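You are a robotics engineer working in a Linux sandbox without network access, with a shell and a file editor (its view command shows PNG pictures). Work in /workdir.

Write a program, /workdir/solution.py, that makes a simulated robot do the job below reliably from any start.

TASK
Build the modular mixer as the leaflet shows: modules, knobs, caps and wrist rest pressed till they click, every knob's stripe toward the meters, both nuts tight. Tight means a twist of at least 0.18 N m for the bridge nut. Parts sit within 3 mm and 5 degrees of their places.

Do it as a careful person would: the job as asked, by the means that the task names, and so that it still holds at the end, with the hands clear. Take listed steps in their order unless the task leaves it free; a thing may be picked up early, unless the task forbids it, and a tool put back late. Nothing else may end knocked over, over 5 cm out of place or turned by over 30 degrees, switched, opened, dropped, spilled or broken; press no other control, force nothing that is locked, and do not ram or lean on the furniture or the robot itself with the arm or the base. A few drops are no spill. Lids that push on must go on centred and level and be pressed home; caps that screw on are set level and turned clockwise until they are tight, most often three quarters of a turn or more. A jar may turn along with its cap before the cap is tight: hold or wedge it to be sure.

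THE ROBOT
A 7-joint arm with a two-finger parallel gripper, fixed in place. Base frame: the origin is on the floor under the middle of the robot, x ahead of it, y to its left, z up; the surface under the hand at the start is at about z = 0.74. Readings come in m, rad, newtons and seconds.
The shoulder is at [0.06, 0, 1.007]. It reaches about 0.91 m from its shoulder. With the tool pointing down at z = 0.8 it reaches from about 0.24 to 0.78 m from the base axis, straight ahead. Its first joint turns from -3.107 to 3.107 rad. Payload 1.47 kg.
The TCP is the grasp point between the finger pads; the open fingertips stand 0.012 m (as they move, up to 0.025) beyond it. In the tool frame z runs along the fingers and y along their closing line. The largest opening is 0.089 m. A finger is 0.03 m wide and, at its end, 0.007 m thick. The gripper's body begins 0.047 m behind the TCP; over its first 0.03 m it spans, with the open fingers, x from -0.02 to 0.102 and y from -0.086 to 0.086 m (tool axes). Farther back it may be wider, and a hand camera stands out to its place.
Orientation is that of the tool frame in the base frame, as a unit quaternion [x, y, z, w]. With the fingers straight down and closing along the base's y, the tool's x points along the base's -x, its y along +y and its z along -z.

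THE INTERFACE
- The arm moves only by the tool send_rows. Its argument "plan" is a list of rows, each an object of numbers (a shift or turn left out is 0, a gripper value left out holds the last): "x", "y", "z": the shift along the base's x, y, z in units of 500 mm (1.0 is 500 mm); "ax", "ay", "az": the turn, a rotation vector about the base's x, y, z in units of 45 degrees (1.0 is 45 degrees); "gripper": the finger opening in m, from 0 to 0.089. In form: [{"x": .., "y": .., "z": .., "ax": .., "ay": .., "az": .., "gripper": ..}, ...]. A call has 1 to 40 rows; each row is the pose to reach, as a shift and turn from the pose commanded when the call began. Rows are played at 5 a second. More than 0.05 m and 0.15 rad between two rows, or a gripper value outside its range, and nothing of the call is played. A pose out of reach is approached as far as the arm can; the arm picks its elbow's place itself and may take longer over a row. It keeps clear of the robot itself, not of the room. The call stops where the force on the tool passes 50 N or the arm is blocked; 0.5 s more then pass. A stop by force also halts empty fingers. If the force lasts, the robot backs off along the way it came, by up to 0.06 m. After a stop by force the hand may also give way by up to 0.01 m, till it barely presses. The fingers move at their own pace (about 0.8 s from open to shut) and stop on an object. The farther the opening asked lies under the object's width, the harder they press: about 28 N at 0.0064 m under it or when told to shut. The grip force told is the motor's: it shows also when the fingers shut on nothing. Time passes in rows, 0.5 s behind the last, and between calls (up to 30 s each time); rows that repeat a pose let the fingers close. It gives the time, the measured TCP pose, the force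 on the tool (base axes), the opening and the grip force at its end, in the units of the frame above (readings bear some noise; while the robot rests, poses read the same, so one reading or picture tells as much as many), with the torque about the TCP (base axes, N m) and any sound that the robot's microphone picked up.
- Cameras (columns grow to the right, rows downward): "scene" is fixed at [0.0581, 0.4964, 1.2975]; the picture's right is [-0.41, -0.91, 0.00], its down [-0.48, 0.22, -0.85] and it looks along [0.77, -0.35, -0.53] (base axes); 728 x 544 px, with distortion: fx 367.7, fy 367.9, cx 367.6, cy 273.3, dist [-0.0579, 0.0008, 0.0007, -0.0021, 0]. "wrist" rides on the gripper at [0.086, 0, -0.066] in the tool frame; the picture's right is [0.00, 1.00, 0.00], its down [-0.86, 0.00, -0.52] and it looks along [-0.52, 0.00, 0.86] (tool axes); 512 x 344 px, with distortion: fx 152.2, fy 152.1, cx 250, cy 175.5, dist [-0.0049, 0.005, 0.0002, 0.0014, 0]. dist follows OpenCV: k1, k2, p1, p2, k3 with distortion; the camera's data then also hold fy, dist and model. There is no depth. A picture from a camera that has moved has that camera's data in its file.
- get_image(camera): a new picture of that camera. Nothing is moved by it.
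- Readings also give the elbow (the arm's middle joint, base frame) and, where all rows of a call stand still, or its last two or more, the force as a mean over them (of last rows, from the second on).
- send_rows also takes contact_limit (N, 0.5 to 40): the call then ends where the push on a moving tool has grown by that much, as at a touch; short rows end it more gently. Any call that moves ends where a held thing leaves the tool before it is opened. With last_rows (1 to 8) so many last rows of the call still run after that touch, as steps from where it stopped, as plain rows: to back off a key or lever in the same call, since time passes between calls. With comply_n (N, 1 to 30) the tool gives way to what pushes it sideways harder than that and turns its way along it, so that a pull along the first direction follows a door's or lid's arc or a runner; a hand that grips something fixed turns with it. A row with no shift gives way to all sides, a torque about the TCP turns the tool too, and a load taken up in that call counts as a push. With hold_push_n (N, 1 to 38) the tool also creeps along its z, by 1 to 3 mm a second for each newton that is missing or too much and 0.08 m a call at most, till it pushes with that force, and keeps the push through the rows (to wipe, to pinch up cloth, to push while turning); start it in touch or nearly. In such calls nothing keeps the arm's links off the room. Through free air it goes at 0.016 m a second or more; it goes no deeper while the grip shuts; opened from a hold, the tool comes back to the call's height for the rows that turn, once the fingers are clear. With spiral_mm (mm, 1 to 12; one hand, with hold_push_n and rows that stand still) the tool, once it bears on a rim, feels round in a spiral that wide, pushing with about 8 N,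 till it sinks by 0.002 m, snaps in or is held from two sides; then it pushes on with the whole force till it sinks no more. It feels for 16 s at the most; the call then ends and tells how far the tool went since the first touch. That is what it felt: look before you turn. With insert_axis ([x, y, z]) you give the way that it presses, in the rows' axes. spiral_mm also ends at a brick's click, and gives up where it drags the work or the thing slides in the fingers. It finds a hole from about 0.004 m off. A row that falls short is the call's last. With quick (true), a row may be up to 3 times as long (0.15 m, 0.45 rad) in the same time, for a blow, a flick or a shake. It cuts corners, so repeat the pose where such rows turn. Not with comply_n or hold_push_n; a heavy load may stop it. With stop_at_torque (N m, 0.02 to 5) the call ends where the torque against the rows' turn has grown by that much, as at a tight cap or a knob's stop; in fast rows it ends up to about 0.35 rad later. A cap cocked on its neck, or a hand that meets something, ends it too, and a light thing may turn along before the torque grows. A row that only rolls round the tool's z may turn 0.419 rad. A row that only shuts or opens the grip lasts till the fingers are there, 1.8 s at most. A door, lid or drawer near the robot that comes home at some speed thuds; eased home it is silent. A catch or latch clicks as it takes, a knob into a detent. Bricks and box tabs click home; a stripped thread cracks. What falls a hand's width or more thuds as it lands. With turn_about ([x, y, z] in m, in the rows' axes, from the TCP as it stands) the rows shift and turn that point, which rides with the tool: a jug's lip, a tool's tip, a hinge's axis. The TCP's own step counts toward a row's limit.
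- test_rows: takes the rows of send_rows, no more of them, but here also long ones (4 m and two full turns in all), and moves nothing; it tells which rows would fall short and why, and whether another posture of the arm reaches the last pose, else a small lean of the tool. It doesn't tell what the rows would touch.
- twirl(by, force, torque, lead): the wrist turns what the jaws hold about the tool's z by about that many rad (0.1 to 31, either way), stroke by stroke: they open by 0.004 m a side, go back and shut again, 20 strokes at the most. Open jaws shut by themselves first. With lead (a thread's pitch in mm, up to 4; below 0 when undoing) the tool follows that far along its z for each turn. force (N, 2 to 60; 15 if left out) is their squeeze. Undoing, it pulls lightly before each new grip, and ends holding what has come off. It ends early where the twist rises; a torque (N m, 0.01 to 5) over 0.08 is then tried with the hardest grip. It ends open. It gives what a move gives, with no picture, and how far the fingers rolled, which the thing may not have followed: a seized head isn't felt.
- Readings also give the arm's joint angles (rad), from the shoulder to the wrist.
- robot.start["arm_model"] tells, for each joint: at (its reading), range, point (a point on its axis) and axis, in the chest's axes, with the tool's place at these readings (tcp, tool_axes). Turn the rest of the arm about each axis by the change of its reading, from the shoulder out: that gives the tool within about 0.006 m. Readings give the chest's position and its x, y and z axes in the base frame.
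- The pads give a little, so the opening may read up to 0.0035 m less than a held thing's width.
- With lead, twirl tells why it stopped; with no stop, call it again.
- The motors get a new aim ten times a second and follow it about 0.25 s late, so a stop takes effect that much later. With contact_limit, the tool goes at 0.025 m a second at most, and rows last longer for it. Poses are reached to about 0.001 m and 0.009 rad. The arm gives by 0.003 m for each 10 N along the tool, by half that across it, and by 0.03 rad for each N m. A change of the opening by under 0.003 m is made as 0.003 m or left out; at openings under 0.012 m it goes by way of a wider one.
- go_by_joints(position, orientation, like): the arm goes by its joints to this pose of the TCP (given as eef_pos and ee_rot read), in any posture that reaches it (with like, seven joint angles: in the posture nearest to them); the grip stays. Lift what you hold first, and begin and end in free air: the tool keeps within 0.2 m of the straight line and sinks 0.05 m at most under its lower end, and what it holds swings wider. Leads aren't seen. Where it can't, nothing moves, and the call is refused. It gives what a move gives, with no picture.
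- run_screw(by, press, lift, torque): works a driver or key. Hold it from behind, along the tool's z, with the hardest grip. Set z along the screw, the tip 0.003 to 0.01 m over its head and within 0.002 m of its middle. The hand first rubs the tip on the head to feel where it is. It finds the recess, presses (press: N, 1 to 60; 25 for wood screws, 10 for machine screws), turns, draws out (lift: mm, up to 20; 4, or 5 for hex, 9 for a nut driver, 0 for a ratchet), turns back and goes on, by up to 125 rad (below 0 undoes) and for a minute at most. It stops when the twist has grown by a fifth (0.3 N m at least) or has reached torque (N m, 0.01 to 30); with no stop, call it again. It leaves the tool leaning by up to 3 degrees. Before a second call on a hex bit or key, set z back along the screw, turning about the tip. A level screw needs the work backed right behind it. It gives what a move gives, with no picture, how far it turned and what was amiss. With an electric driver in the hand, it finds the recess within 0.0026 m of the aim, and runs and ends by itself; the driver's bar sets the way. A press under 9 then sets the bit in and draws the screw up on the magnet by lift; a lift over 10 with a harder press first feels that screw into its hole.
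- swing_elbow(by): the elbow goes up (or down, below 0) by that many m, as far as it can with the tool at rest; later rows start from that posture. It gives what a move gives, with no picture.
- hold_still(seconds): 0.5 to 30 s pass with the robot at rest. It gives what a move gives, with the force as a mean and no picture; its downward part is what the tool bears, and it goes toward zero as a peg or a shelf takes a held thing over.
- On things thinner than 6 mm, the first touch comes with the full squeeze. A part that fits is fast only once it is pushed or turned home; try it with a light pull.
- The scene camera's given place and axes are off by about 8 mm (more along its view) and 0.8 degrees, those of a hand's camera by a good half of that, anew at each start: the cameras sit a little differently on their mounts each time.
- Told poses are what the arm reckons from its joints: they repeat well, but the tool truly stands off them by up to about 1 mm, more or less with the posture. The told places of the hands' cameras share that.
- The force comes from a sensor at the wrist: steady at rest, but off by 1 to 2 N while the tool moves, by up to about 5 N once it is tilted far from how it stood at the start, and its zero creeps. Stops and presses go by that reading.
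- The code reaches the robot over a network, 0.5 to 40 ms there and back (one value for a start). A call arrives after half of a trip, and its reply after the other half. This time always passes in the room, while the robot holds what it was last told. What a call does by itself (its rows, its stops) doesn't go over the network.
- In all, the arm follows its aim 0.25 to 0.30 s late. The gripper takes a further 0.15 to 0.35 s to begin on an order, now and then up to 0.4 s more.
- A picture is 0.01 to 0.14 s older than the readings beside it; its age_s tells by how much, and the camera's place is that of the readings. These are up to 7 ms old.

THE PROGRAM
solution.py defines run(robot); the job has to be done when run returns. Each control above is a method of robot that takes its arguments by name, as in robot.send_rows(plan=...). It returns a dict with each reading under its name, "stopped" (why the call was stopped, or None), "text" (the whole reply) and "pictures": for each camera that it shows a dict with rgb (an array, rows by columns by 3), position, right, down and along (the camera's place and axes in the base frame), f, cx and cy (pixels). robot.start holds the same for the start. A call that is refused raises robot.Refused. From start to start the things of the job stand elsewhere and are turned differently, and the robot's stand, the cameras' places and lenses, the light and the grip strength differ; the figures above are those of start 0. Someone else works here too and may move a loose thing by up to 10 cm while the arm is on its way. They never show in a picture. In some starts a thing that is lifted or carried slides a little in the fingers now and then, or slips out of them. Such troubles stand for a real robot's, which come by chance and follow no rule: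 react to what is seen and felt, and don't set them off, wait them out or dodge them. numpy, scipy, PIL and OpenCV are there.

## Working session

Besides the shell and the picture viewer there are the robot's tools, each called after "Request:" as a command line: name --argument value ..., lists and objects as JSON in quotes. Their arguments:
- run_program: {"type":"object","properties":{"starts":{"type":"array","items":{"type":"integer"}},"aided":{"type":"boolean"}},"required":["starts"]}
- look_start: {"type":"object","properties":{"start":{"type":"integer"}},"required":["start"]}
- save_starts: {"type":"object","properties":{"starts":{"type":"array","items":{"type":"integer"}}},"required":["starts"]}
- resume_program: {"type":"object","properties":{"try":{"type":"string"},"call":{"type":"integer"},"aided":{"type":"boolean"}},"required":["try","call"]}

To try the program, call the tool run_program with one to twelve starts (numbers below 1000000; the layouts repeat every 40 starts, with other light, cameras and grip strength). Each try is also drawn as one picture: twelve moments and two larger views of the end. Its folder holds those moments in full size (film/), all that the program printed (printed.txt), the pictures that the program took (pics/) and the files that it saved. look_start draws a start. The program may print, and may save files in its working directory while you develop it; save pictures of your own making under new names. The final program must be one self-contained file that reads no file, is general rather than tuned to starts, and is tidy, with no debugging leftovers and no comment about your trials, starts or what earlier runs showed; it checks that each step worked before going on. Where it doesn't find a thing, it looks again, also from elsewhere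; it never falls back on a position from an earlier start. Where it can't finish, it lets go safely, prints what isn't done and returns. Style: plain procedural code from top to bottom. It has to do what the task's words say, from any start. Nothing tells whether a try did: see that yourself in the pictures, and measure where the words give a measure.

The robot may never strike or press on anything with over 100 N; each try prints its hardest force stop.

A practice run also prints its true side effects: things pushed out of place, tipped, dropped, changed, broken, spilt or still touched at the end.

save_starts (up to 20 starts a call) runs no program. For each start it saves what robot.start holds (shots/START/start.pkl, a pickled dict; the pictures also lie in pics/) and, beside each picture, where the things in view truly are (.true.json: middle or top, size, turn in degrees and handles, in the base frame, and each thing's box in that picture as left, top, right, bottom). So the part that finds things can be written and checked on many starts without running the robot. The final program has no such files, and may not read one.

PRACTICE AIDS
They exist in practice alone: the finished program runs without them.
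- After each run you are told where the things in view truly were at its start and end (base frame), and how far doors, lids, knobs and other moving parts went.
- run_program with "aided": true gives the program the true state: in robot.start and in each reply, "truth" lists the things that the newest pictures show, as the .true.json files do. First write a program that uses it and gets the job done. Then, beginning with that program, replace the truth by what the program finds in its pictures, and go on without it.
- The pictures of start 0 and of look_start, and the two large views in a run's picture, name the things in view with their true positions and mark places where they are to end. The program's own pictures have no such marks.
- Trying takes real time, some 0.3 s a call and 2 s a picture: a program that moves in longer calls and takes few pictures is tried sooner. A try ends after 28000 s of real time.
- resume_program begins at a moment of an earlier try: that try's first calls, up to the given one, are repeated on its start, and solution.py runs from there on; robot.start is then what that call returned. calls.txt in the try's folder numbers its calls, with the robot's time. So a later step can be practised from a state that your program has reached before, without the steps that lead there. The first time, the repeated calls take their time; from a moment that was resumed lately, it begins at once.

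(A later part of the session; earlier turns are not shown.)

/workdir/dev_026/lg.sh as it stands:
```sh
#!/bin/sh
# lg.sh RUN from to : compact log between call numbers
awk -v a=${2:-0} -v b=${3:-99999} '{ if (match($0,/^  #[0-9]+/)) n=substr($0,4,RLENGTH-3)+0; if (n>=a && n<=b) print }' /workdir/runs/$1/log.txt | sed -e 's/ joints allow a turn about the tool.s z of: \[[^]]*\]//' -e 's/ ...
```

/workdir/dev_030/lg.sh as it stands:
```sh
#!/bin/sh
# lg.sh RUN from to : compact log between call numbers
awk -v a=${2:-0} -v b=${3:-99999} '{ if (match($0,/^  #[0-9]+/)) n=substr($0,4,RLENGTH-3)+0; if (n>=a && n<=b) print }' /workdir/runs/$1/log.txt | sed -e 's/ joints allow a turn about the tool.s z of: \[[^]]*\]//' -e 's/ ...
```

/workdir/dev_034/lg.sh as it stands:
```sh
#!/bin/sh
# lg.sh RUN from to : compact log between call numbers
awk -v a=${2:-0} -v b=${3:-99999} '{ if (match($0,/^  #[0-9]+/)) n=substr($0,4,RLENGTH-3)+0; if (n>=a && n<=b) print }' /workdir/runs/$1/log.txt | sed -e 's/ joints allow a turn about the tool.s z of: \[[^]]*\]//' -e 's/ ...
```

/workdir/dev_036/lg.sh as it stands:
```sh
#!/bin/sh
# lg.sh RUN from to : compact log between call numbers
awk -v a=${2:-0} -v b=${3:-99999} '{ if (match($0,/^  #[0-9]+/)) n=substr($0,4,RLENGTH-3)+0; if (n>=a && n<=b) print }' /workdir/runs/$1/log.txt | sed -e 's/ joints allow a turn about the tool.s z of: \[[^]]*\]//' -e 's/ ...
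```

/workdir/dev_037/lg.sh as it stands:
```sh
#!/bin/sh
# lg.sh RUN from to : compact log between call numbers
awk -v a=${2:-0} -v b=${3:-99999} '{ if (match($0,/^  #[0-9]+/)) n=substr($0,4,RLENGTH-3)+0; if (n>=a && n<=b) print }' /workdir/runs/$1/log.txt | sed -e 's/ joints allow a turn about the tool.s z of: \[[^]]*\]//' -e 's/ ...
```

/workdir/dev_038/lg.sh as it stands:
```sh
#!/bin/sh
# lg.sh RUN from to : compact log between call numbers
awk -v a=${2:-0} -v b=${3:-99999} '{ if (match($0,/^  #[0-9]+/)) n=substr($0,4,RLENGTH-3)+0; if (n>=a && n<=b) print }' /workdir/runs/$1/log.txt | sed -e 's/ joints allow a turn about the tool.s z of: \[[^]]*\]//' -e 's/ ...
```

```bash
cd /workdir; sh dev/lg.sh 038_start323 60 135 190
```

```text
#60 21 t294 p[272.2 -233.1 855.5] F[0.2 0.2 -0.3] Tz0.03 w88.7 g0
#62 21 t298 p[185.5 -250.5 872.1] F[0.1 0.1 -0.6] Tz0.01 w88.7 g0
#64 40 t312 p[744.0 51.2 848.7] F[0.1 0.2 -0.2] Tz-0.01 w88.7 g0
#65 6 t313 p[808.1 60.4 853.4] F[-6.6 4.0 4.9] Tz0.23 w87.7 g0
#67 21 t318 p[803.4 -100.5 844.4] F[0.3 0.4 0.1] Tz-0.01 w88.7 g0
#69 20 t326 p[830.3 -28.5 844.0] F[-4.1 -3.0 2.6] Tz0.17 w88.0 g0 stopped in row 9: the force on the tool passed its limit at 50 N (the readings are from after the stop); 
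#70 4 t328 p[828.8 -26.1 893.2] F[0.3 0.2 0.4] Tz-0.01 w88.7 g0
#72 13 t331 p[870.6 39.3 894.5] F[-3.7 2.0 3.6] Tz0.17 w88.7 g0 stopped in row 9: the force on the tool passed its limit at 66 N (the readings are from after the stop); 
#73 4 t332 p[870.5 36.0 943.1] F[0.5 -0.3 0.4] Tz0.04 w88.7 g0
#75 23 t344 p[800.2 -284.7 832.5] F[0.4 -0.1 0.0] Tz-0.02 w88.7 g0
#77 16 t348 p[764.4 -371.0 834.0] F[0.4 0.3 0.3] Tz-0.03 w88.7 g0
FOUND 31s mount (1.7 -0.6 -3.3|-0.4 0.1 -0.5) missing ['cap15.white', 'cap16.white']
frame0.None (507.5 -56.3 740.0|-166.8 0.0 0.0) 
module4.None (860.7 35.6 739.8|-90.7 -0.0 0.0) 
knob5.red (316.6 -150.9 740.0|-158.7 -0.0 0.0) 
knob6.red (364.0 -259.7 740.0|97.4 0.0 0.0) 
knob7.red (376.4 -405.3 740.0|136.6 0.0 0.0) 
knob8.red (884.6 288.8 740.0|144.1 0.0 -0.0) 
cap13.white (824.6 -51.6 748.0|83.3 90.0 0.0) 
cap14.white (796.7 -31.4 748.0|-99.1 90.0 0.0) 
#79 31 t355 p[376.0 -45.5 959.2] F[0.4 0.2 0.4] Tz-0.02 w88.7 g0
#81 14 t358 p[554.8 -66.6 960.0] F[0.5 -0.1 0.4] Tz0.00 w88.7 g0
#83 16 t362 p[533.7 165.5 960.5] F[0.2 -0.3 0.2] Tz0.04 w88.7 g0
#85 14 t366 p[361.5 112.7 960.1] F[0.1 -0.2 0.4] Tz0.01 w88.7 g0
#87 17 t370 p[283.8 250.8 959.9] F[0.1 -0.2 0.1] Tz0.02 w88.7 g0
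#89 18 t374 p[419.2 369.6 959.6] F[0.2 -0.2 0.0] Tz0.03 w88.7 g0
#91 20 t379 p[232.3 509.4 960.1] F[0.1 -0.5 -0.6] Tz0.05 w88.7 g0
#93 20 t384 p[157.4 345.6 960.0] F[-0.3 -0.1 0.1] Tz0.00 w88.7 g0
#95 40 t392 p[411.0 -246.2 963.2] F[1.1 0.2 0.3] Tz-0.07 w88.7 g0
#96 7 t394 p[479.3 -287.2 959.8] F[0.5 0.5 0.5] Tz-0.07 w88.7 g0
#98 14 t398 p[324.7 -195.6 960.2] F[0.6 0.2 0.2] Tz-0.03 w88.7 g0
#100 13 t401 p[217.2 -311.7 960.0] F[0.2 0.4 0.2] Tz-0.02 w88.7 g0
#102 14 t405 p[320.4 -458.4 960.1] F[0.6 0.8 -0.1] Tz-0.09 w88.7 g0
LOSE bridge17.None (570.6 -329.9 740.0|-88.0 0.0 0.0) call 103 by ['build', 'build', 'recover', 'notice']
LOSE cap13.white (824.6 -51.6 748.0|83.3 90.0 0.0) call 103 by ['build', 'build', 'recover', 'notice']
LOSE cap14.white (796.7 -31.4 748.0|-99.1 90.0 0.0) call 103 by ['build', 'build', 'recover', 'notice']
LOSE knob8.red (884.6 288.8 740.0|144.1 0.0 -0.0) call 103 by ['build', 'build', 'recover', 'notice']
#104 40 t435 p[892.0 -134.7 807.2] F[0.6 0.5 0.5] Tz-0.06 w88.7 g0
#105 4 t436 p[904.0 -117.2 794.5] F[1.1 0.3 0.4] Tz-0.05 w88.7 g0
#107 12 t439 p[898.3 -152.0 794.3] F[0.8 0.2 0.5] Tz-0.02 w88.7 g0
#109 12 t459 p[875.1 -155.3 794.0] F[0.7 0.2 0.5] Tz-0.04 w88.7 g0
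#111 12 t462 p[858.8 -223.4 792.1] F[1.0 0.1 0.5] Tz-0.04 w88.7 g0
#113 12 t484 p[864.3 -217.6 793.3] F[0.7 0.3 0.6] Tz-0.06 w88.7 g0
#115 12 t487 p[842.9 -283.7 791.7] F[0.3 0.3 0.4] Tz-0.04 w88.7 g0
#117 17 t511 p[893.6 -33.0 806.3] F[0.3 -0.1 0.5] Tz0.02 w88.7 g0
#119 21 t516 p[886.8 -107.8 805.9] F[0.5 0.0 0.6] Tz0.00 w88.7 g0
FOUND 77s mount (1.7 -0.6 -3.3|-0.4 0.1 -0.5) missing ['cap13.white', 'cap14.white', 'cap15.white', 'cap16.white']
frame0.None (507.5 -56.3 740.0|-166.8 0.0 0.0) 
knob8.red (322.2 -493.8 740.0|29.7 0.0 -0.0) 
bridge17.None (571.1 -329.7 740.0|-88.1 0.0 0.0) 
#121 40 t525 p[320.9 -493.7 819.0] F[-0.1 0.4 -0.5] Tz0.01 w88.7 g0
#122 3 t526 p[320.9 -493.8 818.9] F[0.0 -0.1 -0.2] Tz0.01 w88.7 g0
confirm @123 knob8.red True 0.99 (322.5 -494.8 740.0|31.5 0.0 -0.0) moved 0.0 
inspect knob8.red (322.5 -494.8 740.0|31.5 0.0 -0.0) 
#124 18 t530 p[530.2 -351.9 854.6] F[-0.4 -0.1 -0.4] Tz0.00 w88.7 g0
LOSE bridge17.None (570.9 -330.3 740.0|-88.0 0.0 -0.0) call 125 by ['inspect', 'confirm', 'notice']
confirm @125 bridge17.None False 0.76 None  
RECOVER ['cap13.white', 'cap14.white', 'cap15.white', 'cap16.white', 'bridge17.None'] call 125
#126 26 t537 p[800.1 -47.1 897.7] F[-0.2 0.1 0.3] Tz0.00 w88.7 g0
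#128 22 t542 p[793.5 -42.5 896.5] F[-0.3 -0.2 0.2] Tz0.00 w88.7 g0
#130 22 t547 p[801.5 -38.3 898.5] F[0.2 -0.1 -0.1] Tz0.00 w88.7 g0
#132 19 t571 p[907.6 -62.4 794.2] F[0.7 0.3 0.6] Tz-0.04 w88.7 g0
#134 12 t574 p[882.1 -112.8 792.9] F[0.4 0.1 0.7] Tz0.00 w88.7 g0
```

```bash
cd /workdir; sh dev/lg.sh 038_start323 0 60 230; grep -n "" runs/038_start323/calls.txt | sed -n 1,5p; ls runs/038_start323/*.png runs/038_start323/film | head -30
```

```text
#1 go_by_joints t4 p[446.8 -53.9 999.8] F[0.4 0.4 0.1] Tz-0.01 w88.7 g0
#2 9 t6 p[376.7 -44.8 960.0] F[0.8 -0.1 0.1] Tz0.00 w88.7 g0
#4 14 t9 p[555.4 -65.9 960.4] F[0.6 0.1 0.1] Tz-0.01 w88.7 g0
#6 16 t13 p[533.8 166.4 960.9] F[0.3 -0.2 0.2] Tz0.01 w88.7 g0
#8 14 t17 p[362.2 113.5 960.3] F[0.2 -0.1 0.0] Tz0.00 w88.7 g0
#10 13 t20 p[284.2 251.5 960.9] F[0.2 -0.1 -0.2] Tz0.01 w88.7 g0
#12 14 t24 p[419.6 370.7 960.3] F[0.4 -0.6 -0.1] Tz0.07 w88.7 g0
#14 16 t27 p[231.9 509.7 960.1] F[-0.1 -0.4 -0.2] Tz0.02 w88.7 g0
#16 14 t31 p[157.6 346.5 960.4] F[0.1 -0.2 -0.2] Tz0.02 w88.7 g0
#18 40 t40 p[463.2 -276.7 960.0] F[0.6 0.2 0.5] Tz-0.05 w88.7 g0
#19 4 t41 p[479.7 -286.6 960.3] F[0.7 0.5 0.4] Tz-0.07 w88.7 g0
#21 14 t44 p[325.5 -194.2 960.6] F[0.9 -0.1 0.1] Tz-0.02 w88.7 g0
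#23 13 t48 p[217.7 -310.4 960.5] F[0.7 0.0 0.4] Tz-0.04 w88.7 g0
#25 14 t51 p[321.2 -457.8 960.2] F[0.6 0.1 0.6] Tz-0.06 w88.7 g0
#27 29 t64 p[541.4 -18.2 900.3] F[0.2 0.4 0.5] Tz0.00 w88.7 g0
#29 17 t68 p[481.5 -17.4 900.2] F[0.1 0.2 -0.3] Tz-0.01 w88.7 g0
#31 17 t72 p[475.2 -78.2 900.5] F[0.0 0.0 -0.3] Tz-0.01 w88.7 g0
#33 17 t76 p[533.7 -90.8 901.1] F[0.4 0.3 -0.3] Tz-0.01 w88.7 g0
#35 25 t112 p[425.4 285.5 860.4] F[0.2 -0.1 -0.2] Tz-0.01 w88.7 g0
#37 21 t117 p[467.4 221.7 860.5] F[0.1 0.0 0.0] Tz0.00 w88.7 g0
#39 21 t152 p[326.7 203.1 855.5] F[0.4 0.0 -0.3] Tz-0.01 w88.7 g0
#41 26 t158 p[383.2 132.2 852.1] F[-0.2 0.4 -0.6] Tz0.03 w88.7 g0
#43 37 t196 p[270.4 -230.6 854.8] F[0.3 -0.2 -0.7] Tz0.01 w88.7 g0
#45 23 t201 p[183.8 -247.8 871.6] F[0.0 0.0 -0.8] Tz0.01 w88.7 g0
#47 40 t240 p[707.1 -72.1 819.1] F[0.3 0.0 0.1] Tz0.00 w88.7 g0
#48 19 t243 p[801.4 85.8 807.5] F[-8.8 2.1 3.9] Tz-0.14 w85.1 g0 stopped in row 12: the force on the tool passed its limit at 74 N (the readings are from after the stop); 
#49 4 t245 p[802.4 81.7 857.5] F[0.4 -0.2 0.2] Tz0.02 w85.7 g0
#51 13 t247 p[841.4 147.6 865.3] F[-5.0 2.6 4.1] Tz-0.03 w86.4 g0 stopped in row 9: the force on the tool passed its limit at 50 N (the readings are from after the stop); 
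#52 4 t249 p[842.4 143.1 913.4] F[-0.8 0.1 3.0] Tz-0.04 w86.4 g1
FOUND 247s mount (1.7 -0.6 -3.3|-0.4 0.1 -0.5) missing ['module4.None', 'knob5.red', 'knob6.red', 'knob7.red', 'knob8.red', 'cap13.white', 'cap14.white', 'cap15.white', 'cap16.white']
frame0.None (507.5 -56.3 740.0|-166.8 0.0 0.0) 
module3.None (510.5 283.4 739.8|-81.1 -0.0 0.0) 
knob9.blue (631.1 -300.7 740.0|37.4 0.0 -0.0) 
knob10.blue (296.9 -426.2 740.0|61.2 0.0 0.0) 
knob11.blue (517.8 -439.1 740.0|121.8 0.0 -0.0) 
knob12.blue (304.7 48.7 740.0|116.5 -0.0 0.0) 
rest18.None (292.1 222.2 740.0|90.8 0.0 0.0) 
nut19.gold (697.0 -331.7 740.0|-0.0 0.0 0.0) 
nut20.gold (508.0 -384.8 740.0|0.0 0.0 -0.0) 
RECOVER ['module4.None', 'knob5.red', 'knob6.red', 'knob7.red', 'knob8.red', 'cap13.white', 'cap14.white', 'cap15.white', 'cap16.white'] call 53
#54 25 t255 p[508.8 -60.9 898.1] F[0.1 0.0 0.2] Tz0.01 w88.7 g0
#56 22 t260 p[501.9 -55.2 900.3] F[0.2 0.1 -0.1] Tz-0.01 w88.7 g0
#58 22 t265 p[509.9 -52.0 900.9] F[0.2 0.2 -0.3] Tz0.01 w88.7 g0
#60 21 t294 p[272.2 -233.1 855.5] F[0.2 0.2 -0.3] Tz0.03 w88.7 g0
1:1 3.5 s go_by_joints
2:2 5.9 s send_rows
3:3 5.9 s get_image
4:4 9.3 s send_rows
5:5 9.3 s get_image
runs/038_start323/film.png

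runs/038_start323/film:
00_0s.png
01_48s.png
02_240s.png
03_435s.png
04_620s.png
05_945s.png
06_1433s.png
07_2052s.png
08_2727s.png
09_3392s.png
10_3982s.png
11_4625s.png
```

View /workdir/runs/038_start323/film.png

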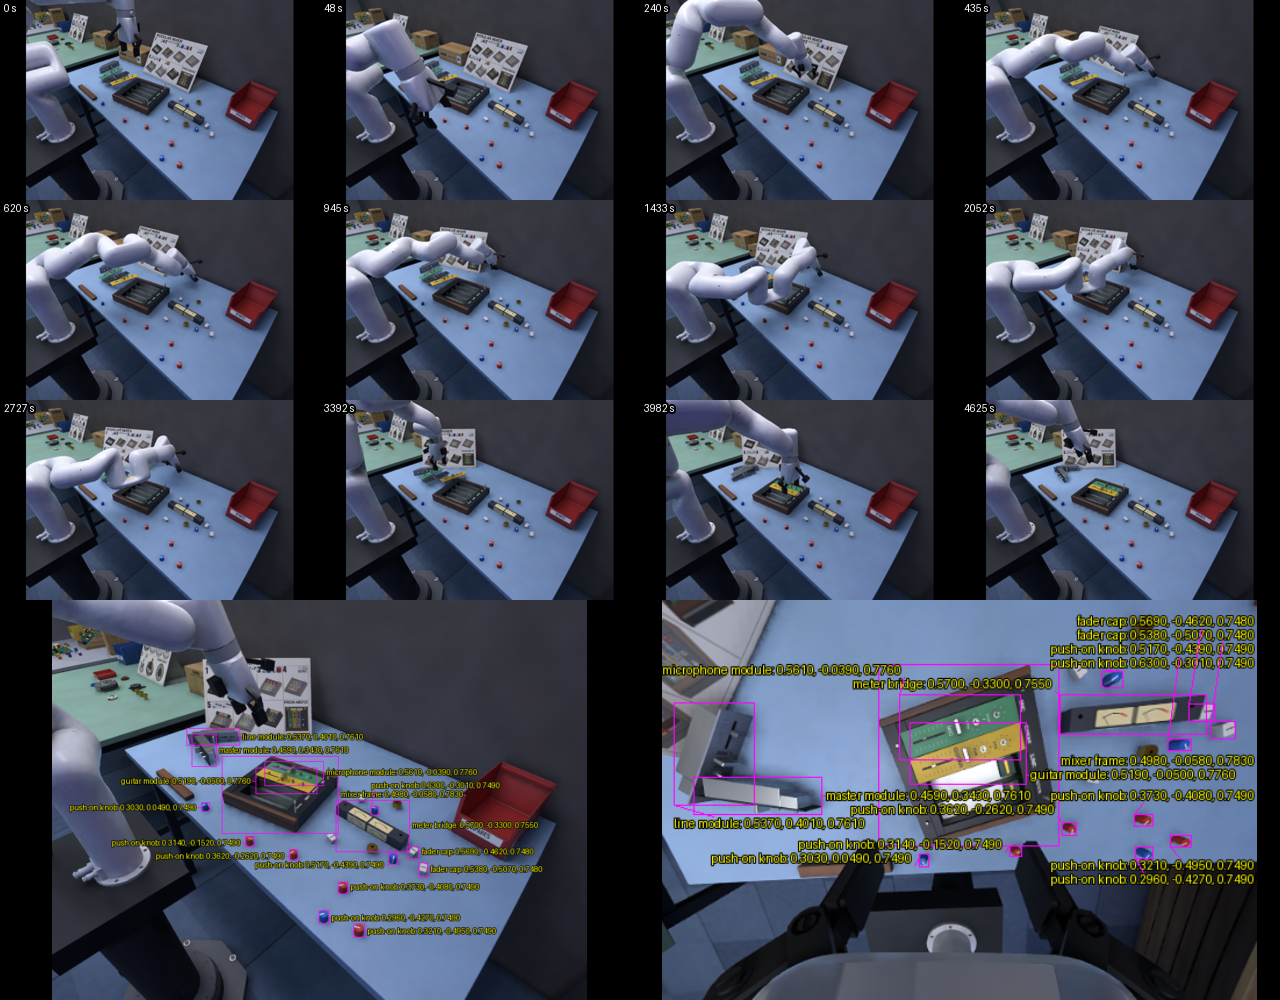

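```bash
cd /workdir; export OMP_NUM_THREADS=1; cat dev/sn.py; ls runs/038_start323/pics | head -20; wc -l dev/core_*.py
```

```text
FILES=['core_all.py','devtools.py']
exec(open('/workdir/dev/load.py').read())
import zlib
def snaps(run):
    out={}
    with open('/workdir/runs/%s/snaps.pkl'%run,'rb') as f:
        while True:
            try: d=pickle.load(f)
            except EOFError: break
            out[d['n']]=d
    return out
def shot_of(d):
    s=dict(d['shot']); s['rgb']=np.float32(cv2.imdecode(d['png'],1)); s.pop('tint',None); return s
def restore(d):
    import copy
    things[:]=copy.deepcopy(d['things']); state['mount']=d['mount']
    if d['table'] is not None: state['table']=d['table']
    return shot_of(d)
def ck(run,n):
    f=max((g for g in glob.glob('/workdir/runs/%s/ck*.z'%run) if int(g[-6:-2])<=n),default=None) or min(glob.glob('/workdir/runs/%s/ck*.z'%run))
    d=pickle.loads(zlib.decompress(open(f,'rb').read())); state.update(d['state']); state.setdefault('misled',[]); state.setdefault('balked',[]); things[:]=d['things']; return f
def pic(d,scale=2,marks=True):
    s=restore(d); im=overlay(s,things if marks else [],scale); cv2.putText(im,str(d['n']),(5,20),0,0.7,(0,255,255),2); return im
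if __name__=='__main__' and len(sys.argv)>2 and sys.argv[0].endswith('sn.py'):
    ims=[]; S={}
    sc=float(sys.argv[1])
    for a in sys.argv[2:]:
        if '_' in a: S=snaps(a); continue
        n=min(S,key=lambda k:abs(k-int(a.rstrip('r')))); ims.append(pic(S[n],sc,not a.endswith('r')))
    tile(ims,1 if len(ims)==1 else 2 if len(ims)<=4 or sc>1.1 else 3)
000_scene.json
000_scene.png
000_wrist.json
000_wrist.png
004_wrist.json
004_wrist.png
006_wrist.json
006_wrist.png
009_wrist.json
009_wrist.png
011_wrist.json
011_wrist.png
014_wrist.json
014_wrist.png
016_wrist.json
016_wrist.png
019_wrist.json
019_wrist.png
021_wrist.json
021_wrist.png
  2029 dev/core_all.py
   131 dev/core_arm.py
    17 dev/core_cal.py
   112 dev/core_fallen.py
   159 dev/core_find.py
   245 dev/core_fit.py
   504 dev/core_job.py
   330 dev/core_models.py
   301 dev/core_parts.py
   230 dev/core_plan.py
  4058 total
```

```bash
cd /workdir; cat dev/build.sh; cat dev/wrap.py
```

```text
#!/bin/sh
# build.sh final | dev [resume checkpoint] [extra file]
cd /workdir/dev
cat core_models.py core_fit.py core_cal.py core_find.py core_parts.py core_fallen.py core_arm.py core_plan.py core_job.py > core_all.py
if [ "$1" = final ]; then cp core_all.py ../solution.py; exit; fi
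{ cat core_all.py; echo; if [ -n "$2" ] && [ "$2" != - ]; then echo "RESUME = '/workdir/runs/$2'"; else echo "RESUME = None"; fi
  if [ -n "$3" ]; then python3 -c "print('DEV_EXTRA = [%r]' % open('$3').read())"; else echo "DEV_EXTRA = []"; fi; cat wrap.py; } > ../solution.py
python3 -m py_compile ../solution.py; rm -rf ../__pycache__


# ======================= development wrapper =======================
import pickle, time, traceback, zlib, copy
DEV = {'n': 0, 'truth': [], 'snaps': [], 'pic': 0}
def note(*a):
    with open('log.txt', 'a') as f: print(*a, file=f)
def desc(T):
    if T is None: return 'None'
    e = Rotation.from_matrix(T[:3, :3]).as_euler('ZYX', degrees=True)
    return '(%.1f %.1f %.1f|%.1f %.1f %.1f)' % (*(T[:3, 3] * 1000), *e)
def nm(t): return '%s%d.%s' % (t['kind'], [i for i, u in enumerate(things) if u is t][0] if any(u is t for u in things) else -1, t.get('colour'))
def vs_truth(t, P=None):
    P = t['pose'] if P is None else P
    if P is None: return ''
    m = apply(P, MODELS[t['kind']]['middle']); c = [u for u in DEV['truth'] if t['kind'] in u['name']]
    if not c: return ''
    u = min(c, key=lambda u: np.linalg.norm(np.array(u['centre']) - m)); d = (m - u['centre']) * 1e3
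    if np.linalg.norm(d) > 30: return ''
    return 'ERR[%.1f %.1f %.1f|%.1f] tilt %s %s' % (*d, np.degrees(wrap(heading(P[:, 0]) - np.radians(u['yaw']))), u['tilt'], u['name'][:4])
SKIP = ('time_s', 'eef_pos', 'ee_rot', 'wrist_force', 'ft_torque', 'width', 'finger_force', 'joint angles', 'elbow', 'chest position', 'chest axes', 'mean force', 'stops so far', 'truth')
class Capped(BaseException): pass
class Spy:
    def __init__(s, r): s.r = r; s.start = r.start; s.Refused = r.Refused
    def __getattr__(s, name):
        def call(**kw):
            if DEV['n'] > DEV.get('cap', 1000): raise Capped()
            r = getattr(s.r, name)(**kw); DEV['n'] += 1
            tr = r.get('truth')
            if tr: DEV['truth'] = tr['things'] if isinstance(tr, dict) else tr
            if name == 'get_image': return r
            extra = [l[:200 if name != 'twirl' else 400].replace('the force on the tool changed by as much as was asked', 'TOUCH').replace('the commanded pose is now the measured one', '') for l in r['text'].split('\n') if l.split(':')[0] not in SKIP and l.strip() and l[0] not in ' {[}]']
            k = {a: b for a, b in kw.items() if a not in ('plan', 'insert_axis', 'position', 'orientation', 'like')}
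            note('  #%d %s%s t%.0f p[%.1f %.1f %.1f] F[%.1f %.1f %.1f] Tz%.2f w%.1f g%.0f j7 %.2f j3 %.1f J%s' % (DEV['n'], len(kw['plan']) if 'plan' in kw else name, k or '', r['time_s'], *(np.array(r['eef_pos']) * 1e3), *r['wrist_force'], r['ft_torque'][2], r['width'] * 1e3, r['finger_force'], r['joint angles'][6], r['joint angles'][2], ','.join('%.1f' % j for j in r['joint angles'][:6])), *extra)
            return r
        return call
def spy(name, after=None, before=None):
    f = globals()[name]
    def g(*a, **k):
        x = before(*a, **k) if before else None
        t0 = time.process_time(); r = f(*a, **k); DEV['dt'] = time.process_time() - t0
        if after: after(r, x, *a, **k)
        return r
    globals()[name] = g
def snap(r, x):
    r['n'] = DEV['n']; DEV['last'] = r
    with open('snaps.pkl', 'ab') as f:
        pickle.dump({'n': DEV['n'], 'shot': {k: v for k, v in r.items() if k != 'rgb'}, 'png': cv2.imencode('.png', np.uint8(r['rgb']))[1], 'things': copy.deepcopy(things), 'mount': state['mount'], 'table': state.get('table'), 'truth': DEV['truth']}, f)
def checkpoint(*a):
    d = {'state': {k: v for k, v in state.items() if k not in ('robot', 'reply')}, 'things': things, 'n': DEV['n']}
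    open('ck%04d.z' % DEV['n'], 'wb').write(zlib.compress(pickle.dumps(d), 1))
def plan_note(r, x, t):
    if not r: note('PLAN none', nm(t)); return
    T = t['pose'] @ r['reach']
    note('PLAN', nm(t), 'cost %.2f w%.0f' % (r['cost'], r['width'] * 1e3), 'tilt %.0f spin %.1f' % (np.degrees(np.arccos(min(1, -T[2, 2]))), spin_of(T)), 'seat ' + desc(r['seat']) if 'seat' in r else 'land %s side %s' % (desc(r['landing']), np.round(r['side'], 1)), '%.1fs' % DEV['dt'])
def all_things(r, x, *a):
    note('FOUND %.0fs mount %s' % (DEV['dt'], desc(state['mount'])), 'missing', [nm(t) for t in missing()])
    for t, old in zip(things, x):
        if t['pose'] is not None and (old or DEV.get('all')): note('    ', nm(t), desc(t['pose']), vs_truth(t))
spy('look', snap)
spy('advance', None, lambda t: (checkpoint(), note('ADVANCE', nm(t), 'tries', t['tries'], 'call', DEV['n'])))
spy('recover', None, lambda: missing() and (checkpoint(), note('RECOVER', [nm(t) for t in missing()], 'call', DEV['n'])))
spy('plan_next', plan_note)
spy('hunt', all_things, lambda *a: [t['pose'] is None or t['kind'] == 'frame' for t in things])
spy('lose', None, lambda t: (note('LOSE', nm(t), desc(t['pose']), 'call', DEV['n'], 'by', [f.name for f in traceback.extract_stack()[-7:-2] if f.name not in ('g', '<lambda>')]), DEV.setdefault('lost', []).append(t['kind'][:3] + str(DEV['n']))))
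spy('fitted', lambda r, x, *a: DEV.update(merit=r['merit']))
spy('confirm', lambda r, x, t, *a: note('confirm @%d' % DEV['n'], nm(t), r, '%.2f' % DEV['merit'], desc(t['pose']), '' if not r else 'moved %.1f' % (1e3 * np.linalg.norm(middle(t) - x)), vs_truth(t)), lambda t, *a: middle(t))
spy('inspect', lambda r, x, t: r and note('inspect', nm(t), desc(t['pose']), vs_truth(t)))
spy('see_grip', lambda r, x, t, s: note('grip @%d' % DEV['n'], nm(t), '%.2f' % r, 'change', desc(pose((t['grip'] - x)[:3, 3], (t['grip'] @ inverse(x))[:3, :3])), vs_truth(t, s['tool'] @ t['grip'])), lambda t, s: t['grip'].copy())
spy('fit_lying', lambda r, x, t, s, *a: t is things[0] and len(s) == 1 and note('frame @%d %.2f' % (DEV['n'], r), desc(inverse(x) @ t['pose']), vs_truth(t)), lambda t, *a: t['pose'].copy())
spy('above_seat', lambda r, x, *a: (DEV.get('ab') != DEV['n'] and note('      above %.1f' % (r * 1e3)), DEV.update(ab=DEV['n'])))
spy('feed_in', lambda r, x, t, s: (note('FEED', nm(t), r), r or DEV.setdefault('miss', []).append(t['kind'][:3] + str(DEV['n']))))
spy('press_home', lambda r, x, t, s: (note('PRESS', nm(t), r, state['heard']), r or DEV.setdefault('miss', []).append('P' + t['kind'][:3] + str(DEV['n']))))
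spy('tamp', lambda r, x, t, *a: note('tamp', nm(t), '%.1f' % (r * 1e3)))
spy('stripe_error', lambda r, x, t, s: note('stripe @%d' % DEV['n'], nm(t), '%.1f' % np.degrees(r), vs_truth(t)))
spy('check_stripes', None, lambda: checkpoint())
spy('plan_clearing', lambda r, x, t: note('CLEAR', r[0] and nm(r[0])))
spy('line_up', lambda r, x, t, s: note('lined', r, '' if not r else desc(inverse(things[0]['pose'] @ s) @ state['tool'] @ t['grip'])))
real_build = build
def build():
    try: real_build()
    except Exception: note(traceback.format_exc()); raise
for extra in DEV_EXTRA: exec(extra)
real_run, real_first = run, first_look
def first_look():
    if not RESUME: return real_first()
    d = pickle.loads(zlib.decompress(open(RESUME, 'rb').read()))
    state.update(d['state']); things[:] = d['things']; DEV['n'] = d['n']
if RESUME: unwind_real = unwind; unwind = lambda t: unwind_real(t) if 'top' in state else None
def run(robot):
    t0 = time.time()
    try: real_run(Spy(robot))
    except Capped: note('CAPPED'); print('CAPPED')
    except Exception: note(traceback.format_exc()); print(traceback.format_exc()[-500:])
    print('calls', DEV['n'], 'lost', *DEV.get('lost', [])[:5], 'miss', *DEV.get('miss', [])[:5])
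```

```bash
cd /workdir; export OMP_NUM_THREADS=1; cp final_031.py /tmp/keep.py; python3 dev/sn.py 1.2 038_start323 22r 24r 26r 13r 44r 46r; cat dev/core_fit.py dev/core_cal.py
```

```text
# ---------------------------------------------------------------- pictures

CAMERA_MOUNT = pose((0.0865, 0, -0.066), np.array([[0, -0.8558, -0.5173], [1, 0, 0], [0, -0.5173, 0.8558]]))


def make_shot(picture, width=None):
    """A picture with its camera; a hand camera's picture comes with the finger opening."""
    u, _, v = np.linalg.svd(np.column_stack([picture["right"], picture["down"], picture["along"]]))
    told = pose(picture["position"], u @ v)
    shot = {"rgb": np.float32(picture["rgb"]), "told": told, "width": width, "dist": np.array(picture["dist"], float),
            "k": np.array([[picture["f"], 0, picture["cx"]], [0, picture["fy"], picture["cy"]], [0, 0, 1]], float)}
    if width is not None:
        shot["tool"] = told @ inverse(CAMERA_MOUNT)
    return shot


def camera(shot):
    return shot["told"] @ state["mount"] if "tool" in shot else shot["told"]


def project(shot, points):
    """Pixels of points in the base frame; points out of the camera's sight land far off the picture."""
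    p = apply(inverse(camera(shot)), points)
    z = np.maximum(p[..., 2], 1e-3)
    x, y = p[..., 0] / z, p[..., 1] / z
    r = np.minimum(x * x + y * y, 5.0 if "tool" in shot else 2.5)
    k1, k2, p1, p2, k3 = shot["dist"]
    s = 1 + r * (k1 + r * (k2 + r * k3))
    u = np.stack([x * s + 2 * p1 * x * y + p2 * (r + 2 * x * x), y * s + 2 * p2 * x * y + p1 * (r + 2 * y * y)], -1)
    return np.where(p[..., 2:] > 0.01, u * shot["k"][[0, 1], [0, 1]] + shot["k"][:2, 2], -1e4)


def rays(shot, pixels):
    """The directions, in the base frame, in which the camera sees these pixels."""
    ahead = cv2.undistortPoints(np.float64(pixels).reshape(-1, 1, 2), shot["k"], shot["dist"])[:, 0]
    return (np.c_[ahead, np.ones(len(ahead))] @ camera(shot)[:3, :3].T).reshape(pixels.shape[:-1] + (3,))


def in_picture(shot, pixels, margin=3):
    size = np.array(shot["rgb"].shape[1::-1])
    return np.all((pixels > margin) & (pixels < size - 1 - margin), -1)


def sample(image, pixels):
    if not len(pixels):
        return np.zeros(pixels.shape[:-1] + image.shape[2:])
    grid = np.float32(np.clip(pixels, -1e4, 1e4)).reshape(len(pixels), -1, 2)
    out = cv2.remap(image, grid[..., 0], grid[..., 1], cv2.INTER_CUBIC, borderMode=cv2.BORDER_REPLICATE)
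    return out.reshape(pixels.shape[:-1] + image.shape[2:])


def crossing(boxes, start, way, grow):
    """Where the lines start + t * way enter and leave each box."""
    way = np.where(np.abs(way) < 1e-9, 1e-9, way)
    t0 = (boxes[:, None, 0::2] - grow - start) / way
    t1 = (boxes[:, None, 1::2] + grow - start) / way
    return np.minimum(t0, t1).max(2), np.maximum(t0, t1).min(2)


def behind(boxes, place, eye, points, grow):
    """Which points the boxes hide from the eye."""
    back = inverse(place)
    start = apply(back, eye)
    way = apply(back, points) - start
    hidden = np.ones(len(points), bool)
    for some in (np.column_stack([boxes[:, 0::2].min(0), boxes[:, 1::2].max(0)]).reshape(1, 6), boxes):
        enter, leave = crossing(some, start, way[hidden], grow)
        hidden[hidden] = np.any((enter < leave) & (enter < 1) & (leave > 0), 0)
    return hidden


def place_in(thing, shot):
    """Where a thing stood when the picture was taken."""
    return shot["tool"] @ thing["grip"] if "grip" in thing and "tool" in shot else thing["pose"]


def visible(shot, points, own=None, without=None):
    """Which points the picture shows, as far as the hand and the known parts go."""
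    eye = camera(shot)[:3, 3]
    seen = in_picture(shot, project(shot, points))
    if "tool" in shot:
        seen &= ~behind(hand_boxes(shot["width"]), shot["tool"], eye, points, 0.0 if own and "grip" in own else 0.0015)
    if not seen.any():
        return seen
    centre = points.mean(0)
    spread, sight = np.linalg.norm(points - centre, axis=1).max(), (centre - eye) / np.linalg.norm(centre - eye)
    for thing in [t for t in known() if t is not own and t is not without] + ([own] if own else []):
        shape, place = MODELS[thing["kind"]], place_in(thing, shot)
        way = apply(place, shape["middle"]) - eye
        if way @ way - (way @ sight) ** 2 < (spread + np.linalg.norm(shape["half"])) ** 2:
            seen[seen] = ~behind(shape["hides"], place, eye, points[seen], -0.0007)
    return seen


# ---------------------------------------------------------------- fitting a part to its edges

def edge_points(thing, shot):
    """The model's edge samples that this picture shows: points and directions in the base frame."""
    shape, place = MODELS[thing["kind"]], place_in(thing, shot)
    eye = apply(inverse(place), camera(shot)[:3, 3])
    e = shape["edges"]
    sight = eye - e[:, :3]
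    rim = np.cross(e[:, 3:6], sight)
    outer = np.sign(np.sum(rim * (e[:, 6:9] + e[:, 9:12]), 1))
    rim *= (outer * e[:, 12] / (np.linalg.norm(rim, axis=1) + 1e-9))[:, None]
    e = np.hstack([e[:, :3] + rim, e[:, 3:6]])[np.sum(sight * e[:, 6:9], 1) * np.sum(sight * e[:, 9:12], 1) <= 0]
    for x, y, z0, r0, z1, r1 in shape["cones"]:
        away = np.hypot(eye[0] - x, eye[1] - y)
        lean = (r0 + (r1 - r0) * (eye[2] - z0) / (z1 - z0)) / max(away, 1e-6)
        if abs(lean) < 0.6:
            for a in heading(eye - (x, y, 0)) + np.arccos(lean) * np.array([-1, 1]):
                p, q = np.array([[x + r * np.cos(a), y + r * np.sin(a), z] for z, r in ((z0, r0), (z1, r1))])
                e = np.vstack([e, np.array(line(p / MM, q / MM, 3))[:, :6]])
    points, ways = apply(place, e[:, :3]), e[:, 3:] @ place[:3, :3].T
    seen = visible(shot, points, thing)
    return points[seen], ways[seen]


def edge_profiles(thing, shot, pixels_out):
    """For each visible sample: edge strength across it, and its pixel shift for a shift of the point."""
    parts = [thing] + [t for t in things if thing["kind"] == "frame" and "seat" in t]
    points, ways = map(np.vstack, zip(*[edge_points(t, shot) for t in parts]))
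    at = project(shot, points)
    slope = np.stack([project(shot, points + 1e-4 * axis) - at for axis in np.eye(3)], -1) / 1e-4
    along = np.einsum("nij,nj->ni", slope, ways)
    length = np.linalg.norm(along, axis=1)
    keep = length > 0.2 * np.linalg.norm(slope, axis=(1, 2))
    points, at, slope, along = points[keep], at[keep], slope[keep], along[keep] / length[keep, None]
    if not len(points):
        return points, np.zeros((0, 3)), np.zeros((0, 8 * pixels_out + 1))
    across = along[:, ::-1] * (-1, 1)
    offsets = np.arange(-4 * pixels_out - 3, 4 * pixels_out + 4) / 4
    spread = (-0.7, 0, 0.7) if MODELS[thing["kind"]]["half"].max() < 0.02 else (-2, -1, 0, 1, 2)
    values = np.mean([sample(shot["rgb"], (at + s * along)[:, None] + offsets[:, None] * across[:, None])
                      for s in spread], 0)
    level = ndimage.uniform_filter1d(values.mean(2), 33, axis=1, mode="nearest")[:, 3:-3] + 25
    strength = np.linalg.norm(values[:, 6:] - values[:, :-6], axis=2) / level
    return points, np.einsum("ni,nij->nj", across, slope), strength


def edge_shifts(strength, radius):
    """Offset in pixels of the best edge near each sample, and how much it counts."""
    offsets = (np.arange(strength.shape[1]) - strength.shape[1] // 2) / 4
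    peak = np.zeros(strength.shape, bool)
    peak[:, 1:-1] = (strength[:, 1:-1] >= strength[:, :-2]) & (strength[:, 1:-1] > strength[:, 2:])
    worth = strength ** 2 / (strength ** 2 + 0.15 ** 2)
    score = peak * np.sqrt(strength) * worth * np.exp(-0.5 * (offsets / radius) ** 2)
    best = np.clip(score.argmax(1), 1, len(offsets) - 2)
    rows = np.arange(len(best))
    a, b, c = strength[rows, best - 1], strength[rows, best], strength[rows, best + 1]
    fine = np.clip(0.5 * (a - c) / np.minimum(a - 2 * b + c, -1e-9), -0.5, 0.5)
    return offsets[best] + fine / 4, worth[rows, best] * peak[rows, best]


def pose_slopes(points, gain, centre, axes):
    return np.hstack([gain @ axes, np.cross(points - centre, gain) @ axes])


def pivot(thing, shot):
    """The point and the axes that a thing's corrections refer to: the base's, or the tool's if it is held."""
    place = place_in(thing, shot)
    if "grip" in thing:
        return apply(shot["tool"], np.array([0, 0, 0.018])), shot["tool"][:3, :3]
    return apply(place, MODELS[thing["kind"]]["middle"]), np.eye(3)


def correct(thing, shot, step):
    centre, axes = pivot(thing, shot)
    change = pose(centre + axes @ step[:3], axes @ step[3:]) @ pose(-centre)
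    moved = change @ place_in(thing, shot)
    if "grip" in thing:
        thing["grip"] = inverse(shot["tool"]) @ moved
    put(thing, moved)


def search(thing, shots, spans):
    """Move a thing to where its edges match best; spans maps an axis (0 to 5) to how far to look."""
    size = MODELS[thing["kind"]]["half"].max()
    slopes, tables, out = [], [], 1
    for shot in shots:
        distance = np.linalg.norm(camera(shot)[:3, 3] - place_in(thing, shot)[:3, 3])
        reach = sum((v if i < 3 else v * size) ** 2 for i, v in spans.items()) ** 0.5
        out = max(out, int(min(40, 1.5 * reach * shot["k"][0, 0] / distance + 3)))
    for shot in shots:
        points, gain, strength = edge_profiles(thing, shot, out)
        slopes.append(pose_slopes(points, gain, *pivot(thing, shot))[:, list(spans)])
        tables.append(strength / (strength + 0.25))
    slopes, table = np.vstack(slopes), np.vstack(tables)
    if len(table) < 8:
        return
    some = np.linspace(0, len(table) - 1, min(len(table), 400)).astype(int)
    slopes, table = slopes[some], ndimage.uniform_filter1d(table[some], 3, axis=1)
    counts = [int(np.clip(v * np.percentile(np.abs(s), 85) / 0.9, 1, 14)) for v, s in zip(spans.values(), slopes.T)]
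    grid = np.stack(np.meshgrid(*[np.linspace(-v, v, 2 * n + 1) for v, n in zip(spans.values(), counts)]), -1)
    grid = grid.reshape(-1, len(spans))
    scores = np.concatenate([
        table[np.arange(len(table)), np.clip(np.rint(4 * (part @ slopes.T + out)).astype(int), 0, 8 * out)].mean(1)
        for part in np.array_split(grid, len(grid) // 2000 + 1)])
    step = np.zeros(6)
    step[list(spans)] = grid[np.argmax(scores * (1 - 0.03 * np.sum((grid / list(spans.values())) ** 2, 1)))]
    correct(thing, shots[0], step)


def refine(thing, shots, freedom, camera_too=False):
    """Least squares on a thing's edges, for the camera's mount too if asked; returns the share of edges that match."""
    widths = np.maximum(np.r_[freedom, [0.004 * camera_too] * 3, [0.008 * camera_too] * 3], 1e-7)
    total = np.zeros(12)
    for radius in (1.5, 1.0, 0.7, 0.6):
        normal, pull, found, count = np.diag(widths ** -2.0), -total / widths ** 2, 0.0, 0
        for shot in shots:
            points, gain, strength = edge_profiles(thing, shot, 3)
            offsets, worth = edge_shifts(strength, radius)
            slopes = np.hstack([pose_slopes(points, gain, *pivot(thing, shot)),
                                -pose_slopes(points, gain, camera(shot)[:3, 3], camera(shot)[:3, :3])])
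            weight = worth / (1 + (offsets / radius) ** 2) ** 2 / 0.5 ** 2
            normal += slopes.T @ (slopes * weight[:, None])
            pull += slopes.T @ (weight * offsets)
            found += np.sum(worth * np.exp(-0.5 * (offsets / 0.7) ** 2))
            count += len(points)
        step = np.linalg.solve(normal, pull)
        total += step
        correct(thing, shots[0], step[:6])
        if camera_too:
            state["mount"] = state["mount"] @ pose(step[6:9], step[9:])
    return found / max(count, 0.25 * len(MODELS[thing["kind"]]["edges"]))


ON_TABLE = (0.005, 0.005, 0, 0, 0, 0.1)
ANY_WAY = (0.003, 0.003, 0.003, 0.08, 0.08, 0.08)


def fit_lying(thing, shots, span, turn):
    """Fit a thing that rests on a level surface."""
    search(thing, shots, {0: span, 1: span, 5: turn} if turn else {0: span, 1: span})
    return refine(thing, shots, ON_TABLE)


def fit_propped(thing, shots):
    """Fit the height and the tilt of a thing as well."""
    size = MODELS[thing["kind"]]["half"].max()
    for span in (0.011, 0.005):
        search(thing, shots, {2: span, 3: span / (size + 0.015), 4: span / (size + 0.015)})
        search(thing, shots, {0: 0.4 * span, 1: 0.4 * span, 5: 0.3 * span / size})
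    return refine(thing, shots, ANY_WAY)


def calibrate(frame, shots):
    """Find how the camera sits on the hand from pictures of the frame, taken with the hand turned all ways."""
    for span, depth in ((0.016, 0.026), (0.006, 0.008), (0.003, 0.003)):
        start, rows, shifts, turns = frame["pose"], [], [], []
        for shot in shots:
            search(frame, [shot], {0: span, 1: span, 2: depth, 5: 2 * span})
            rows.append(np.hstack([np.eye(3)[:, :2], -camera(shot)[:3, :3]]))
            shifts.append(frame["pose"][:3, 3] - start[:3, 3])
            turns.append(turn_between(start, frame["pose"]))
            frame["pose"] = start
        step = np.linalg.lstsq(np.vstack(rows), np.concatenate(shifts), rcond=None)[0]
        frame["pose"] = shifted(start, np.r_[step[:2], 0]) @ pose(turn=np.median(turns, 0))
        state["mount"] = state["mount"] @ pose(step[2:])
    refine(frame, shots, ON_TABLE, camera_too=True)
    return refine(frame, shots, ON_TABLE, camera_too=True)
```

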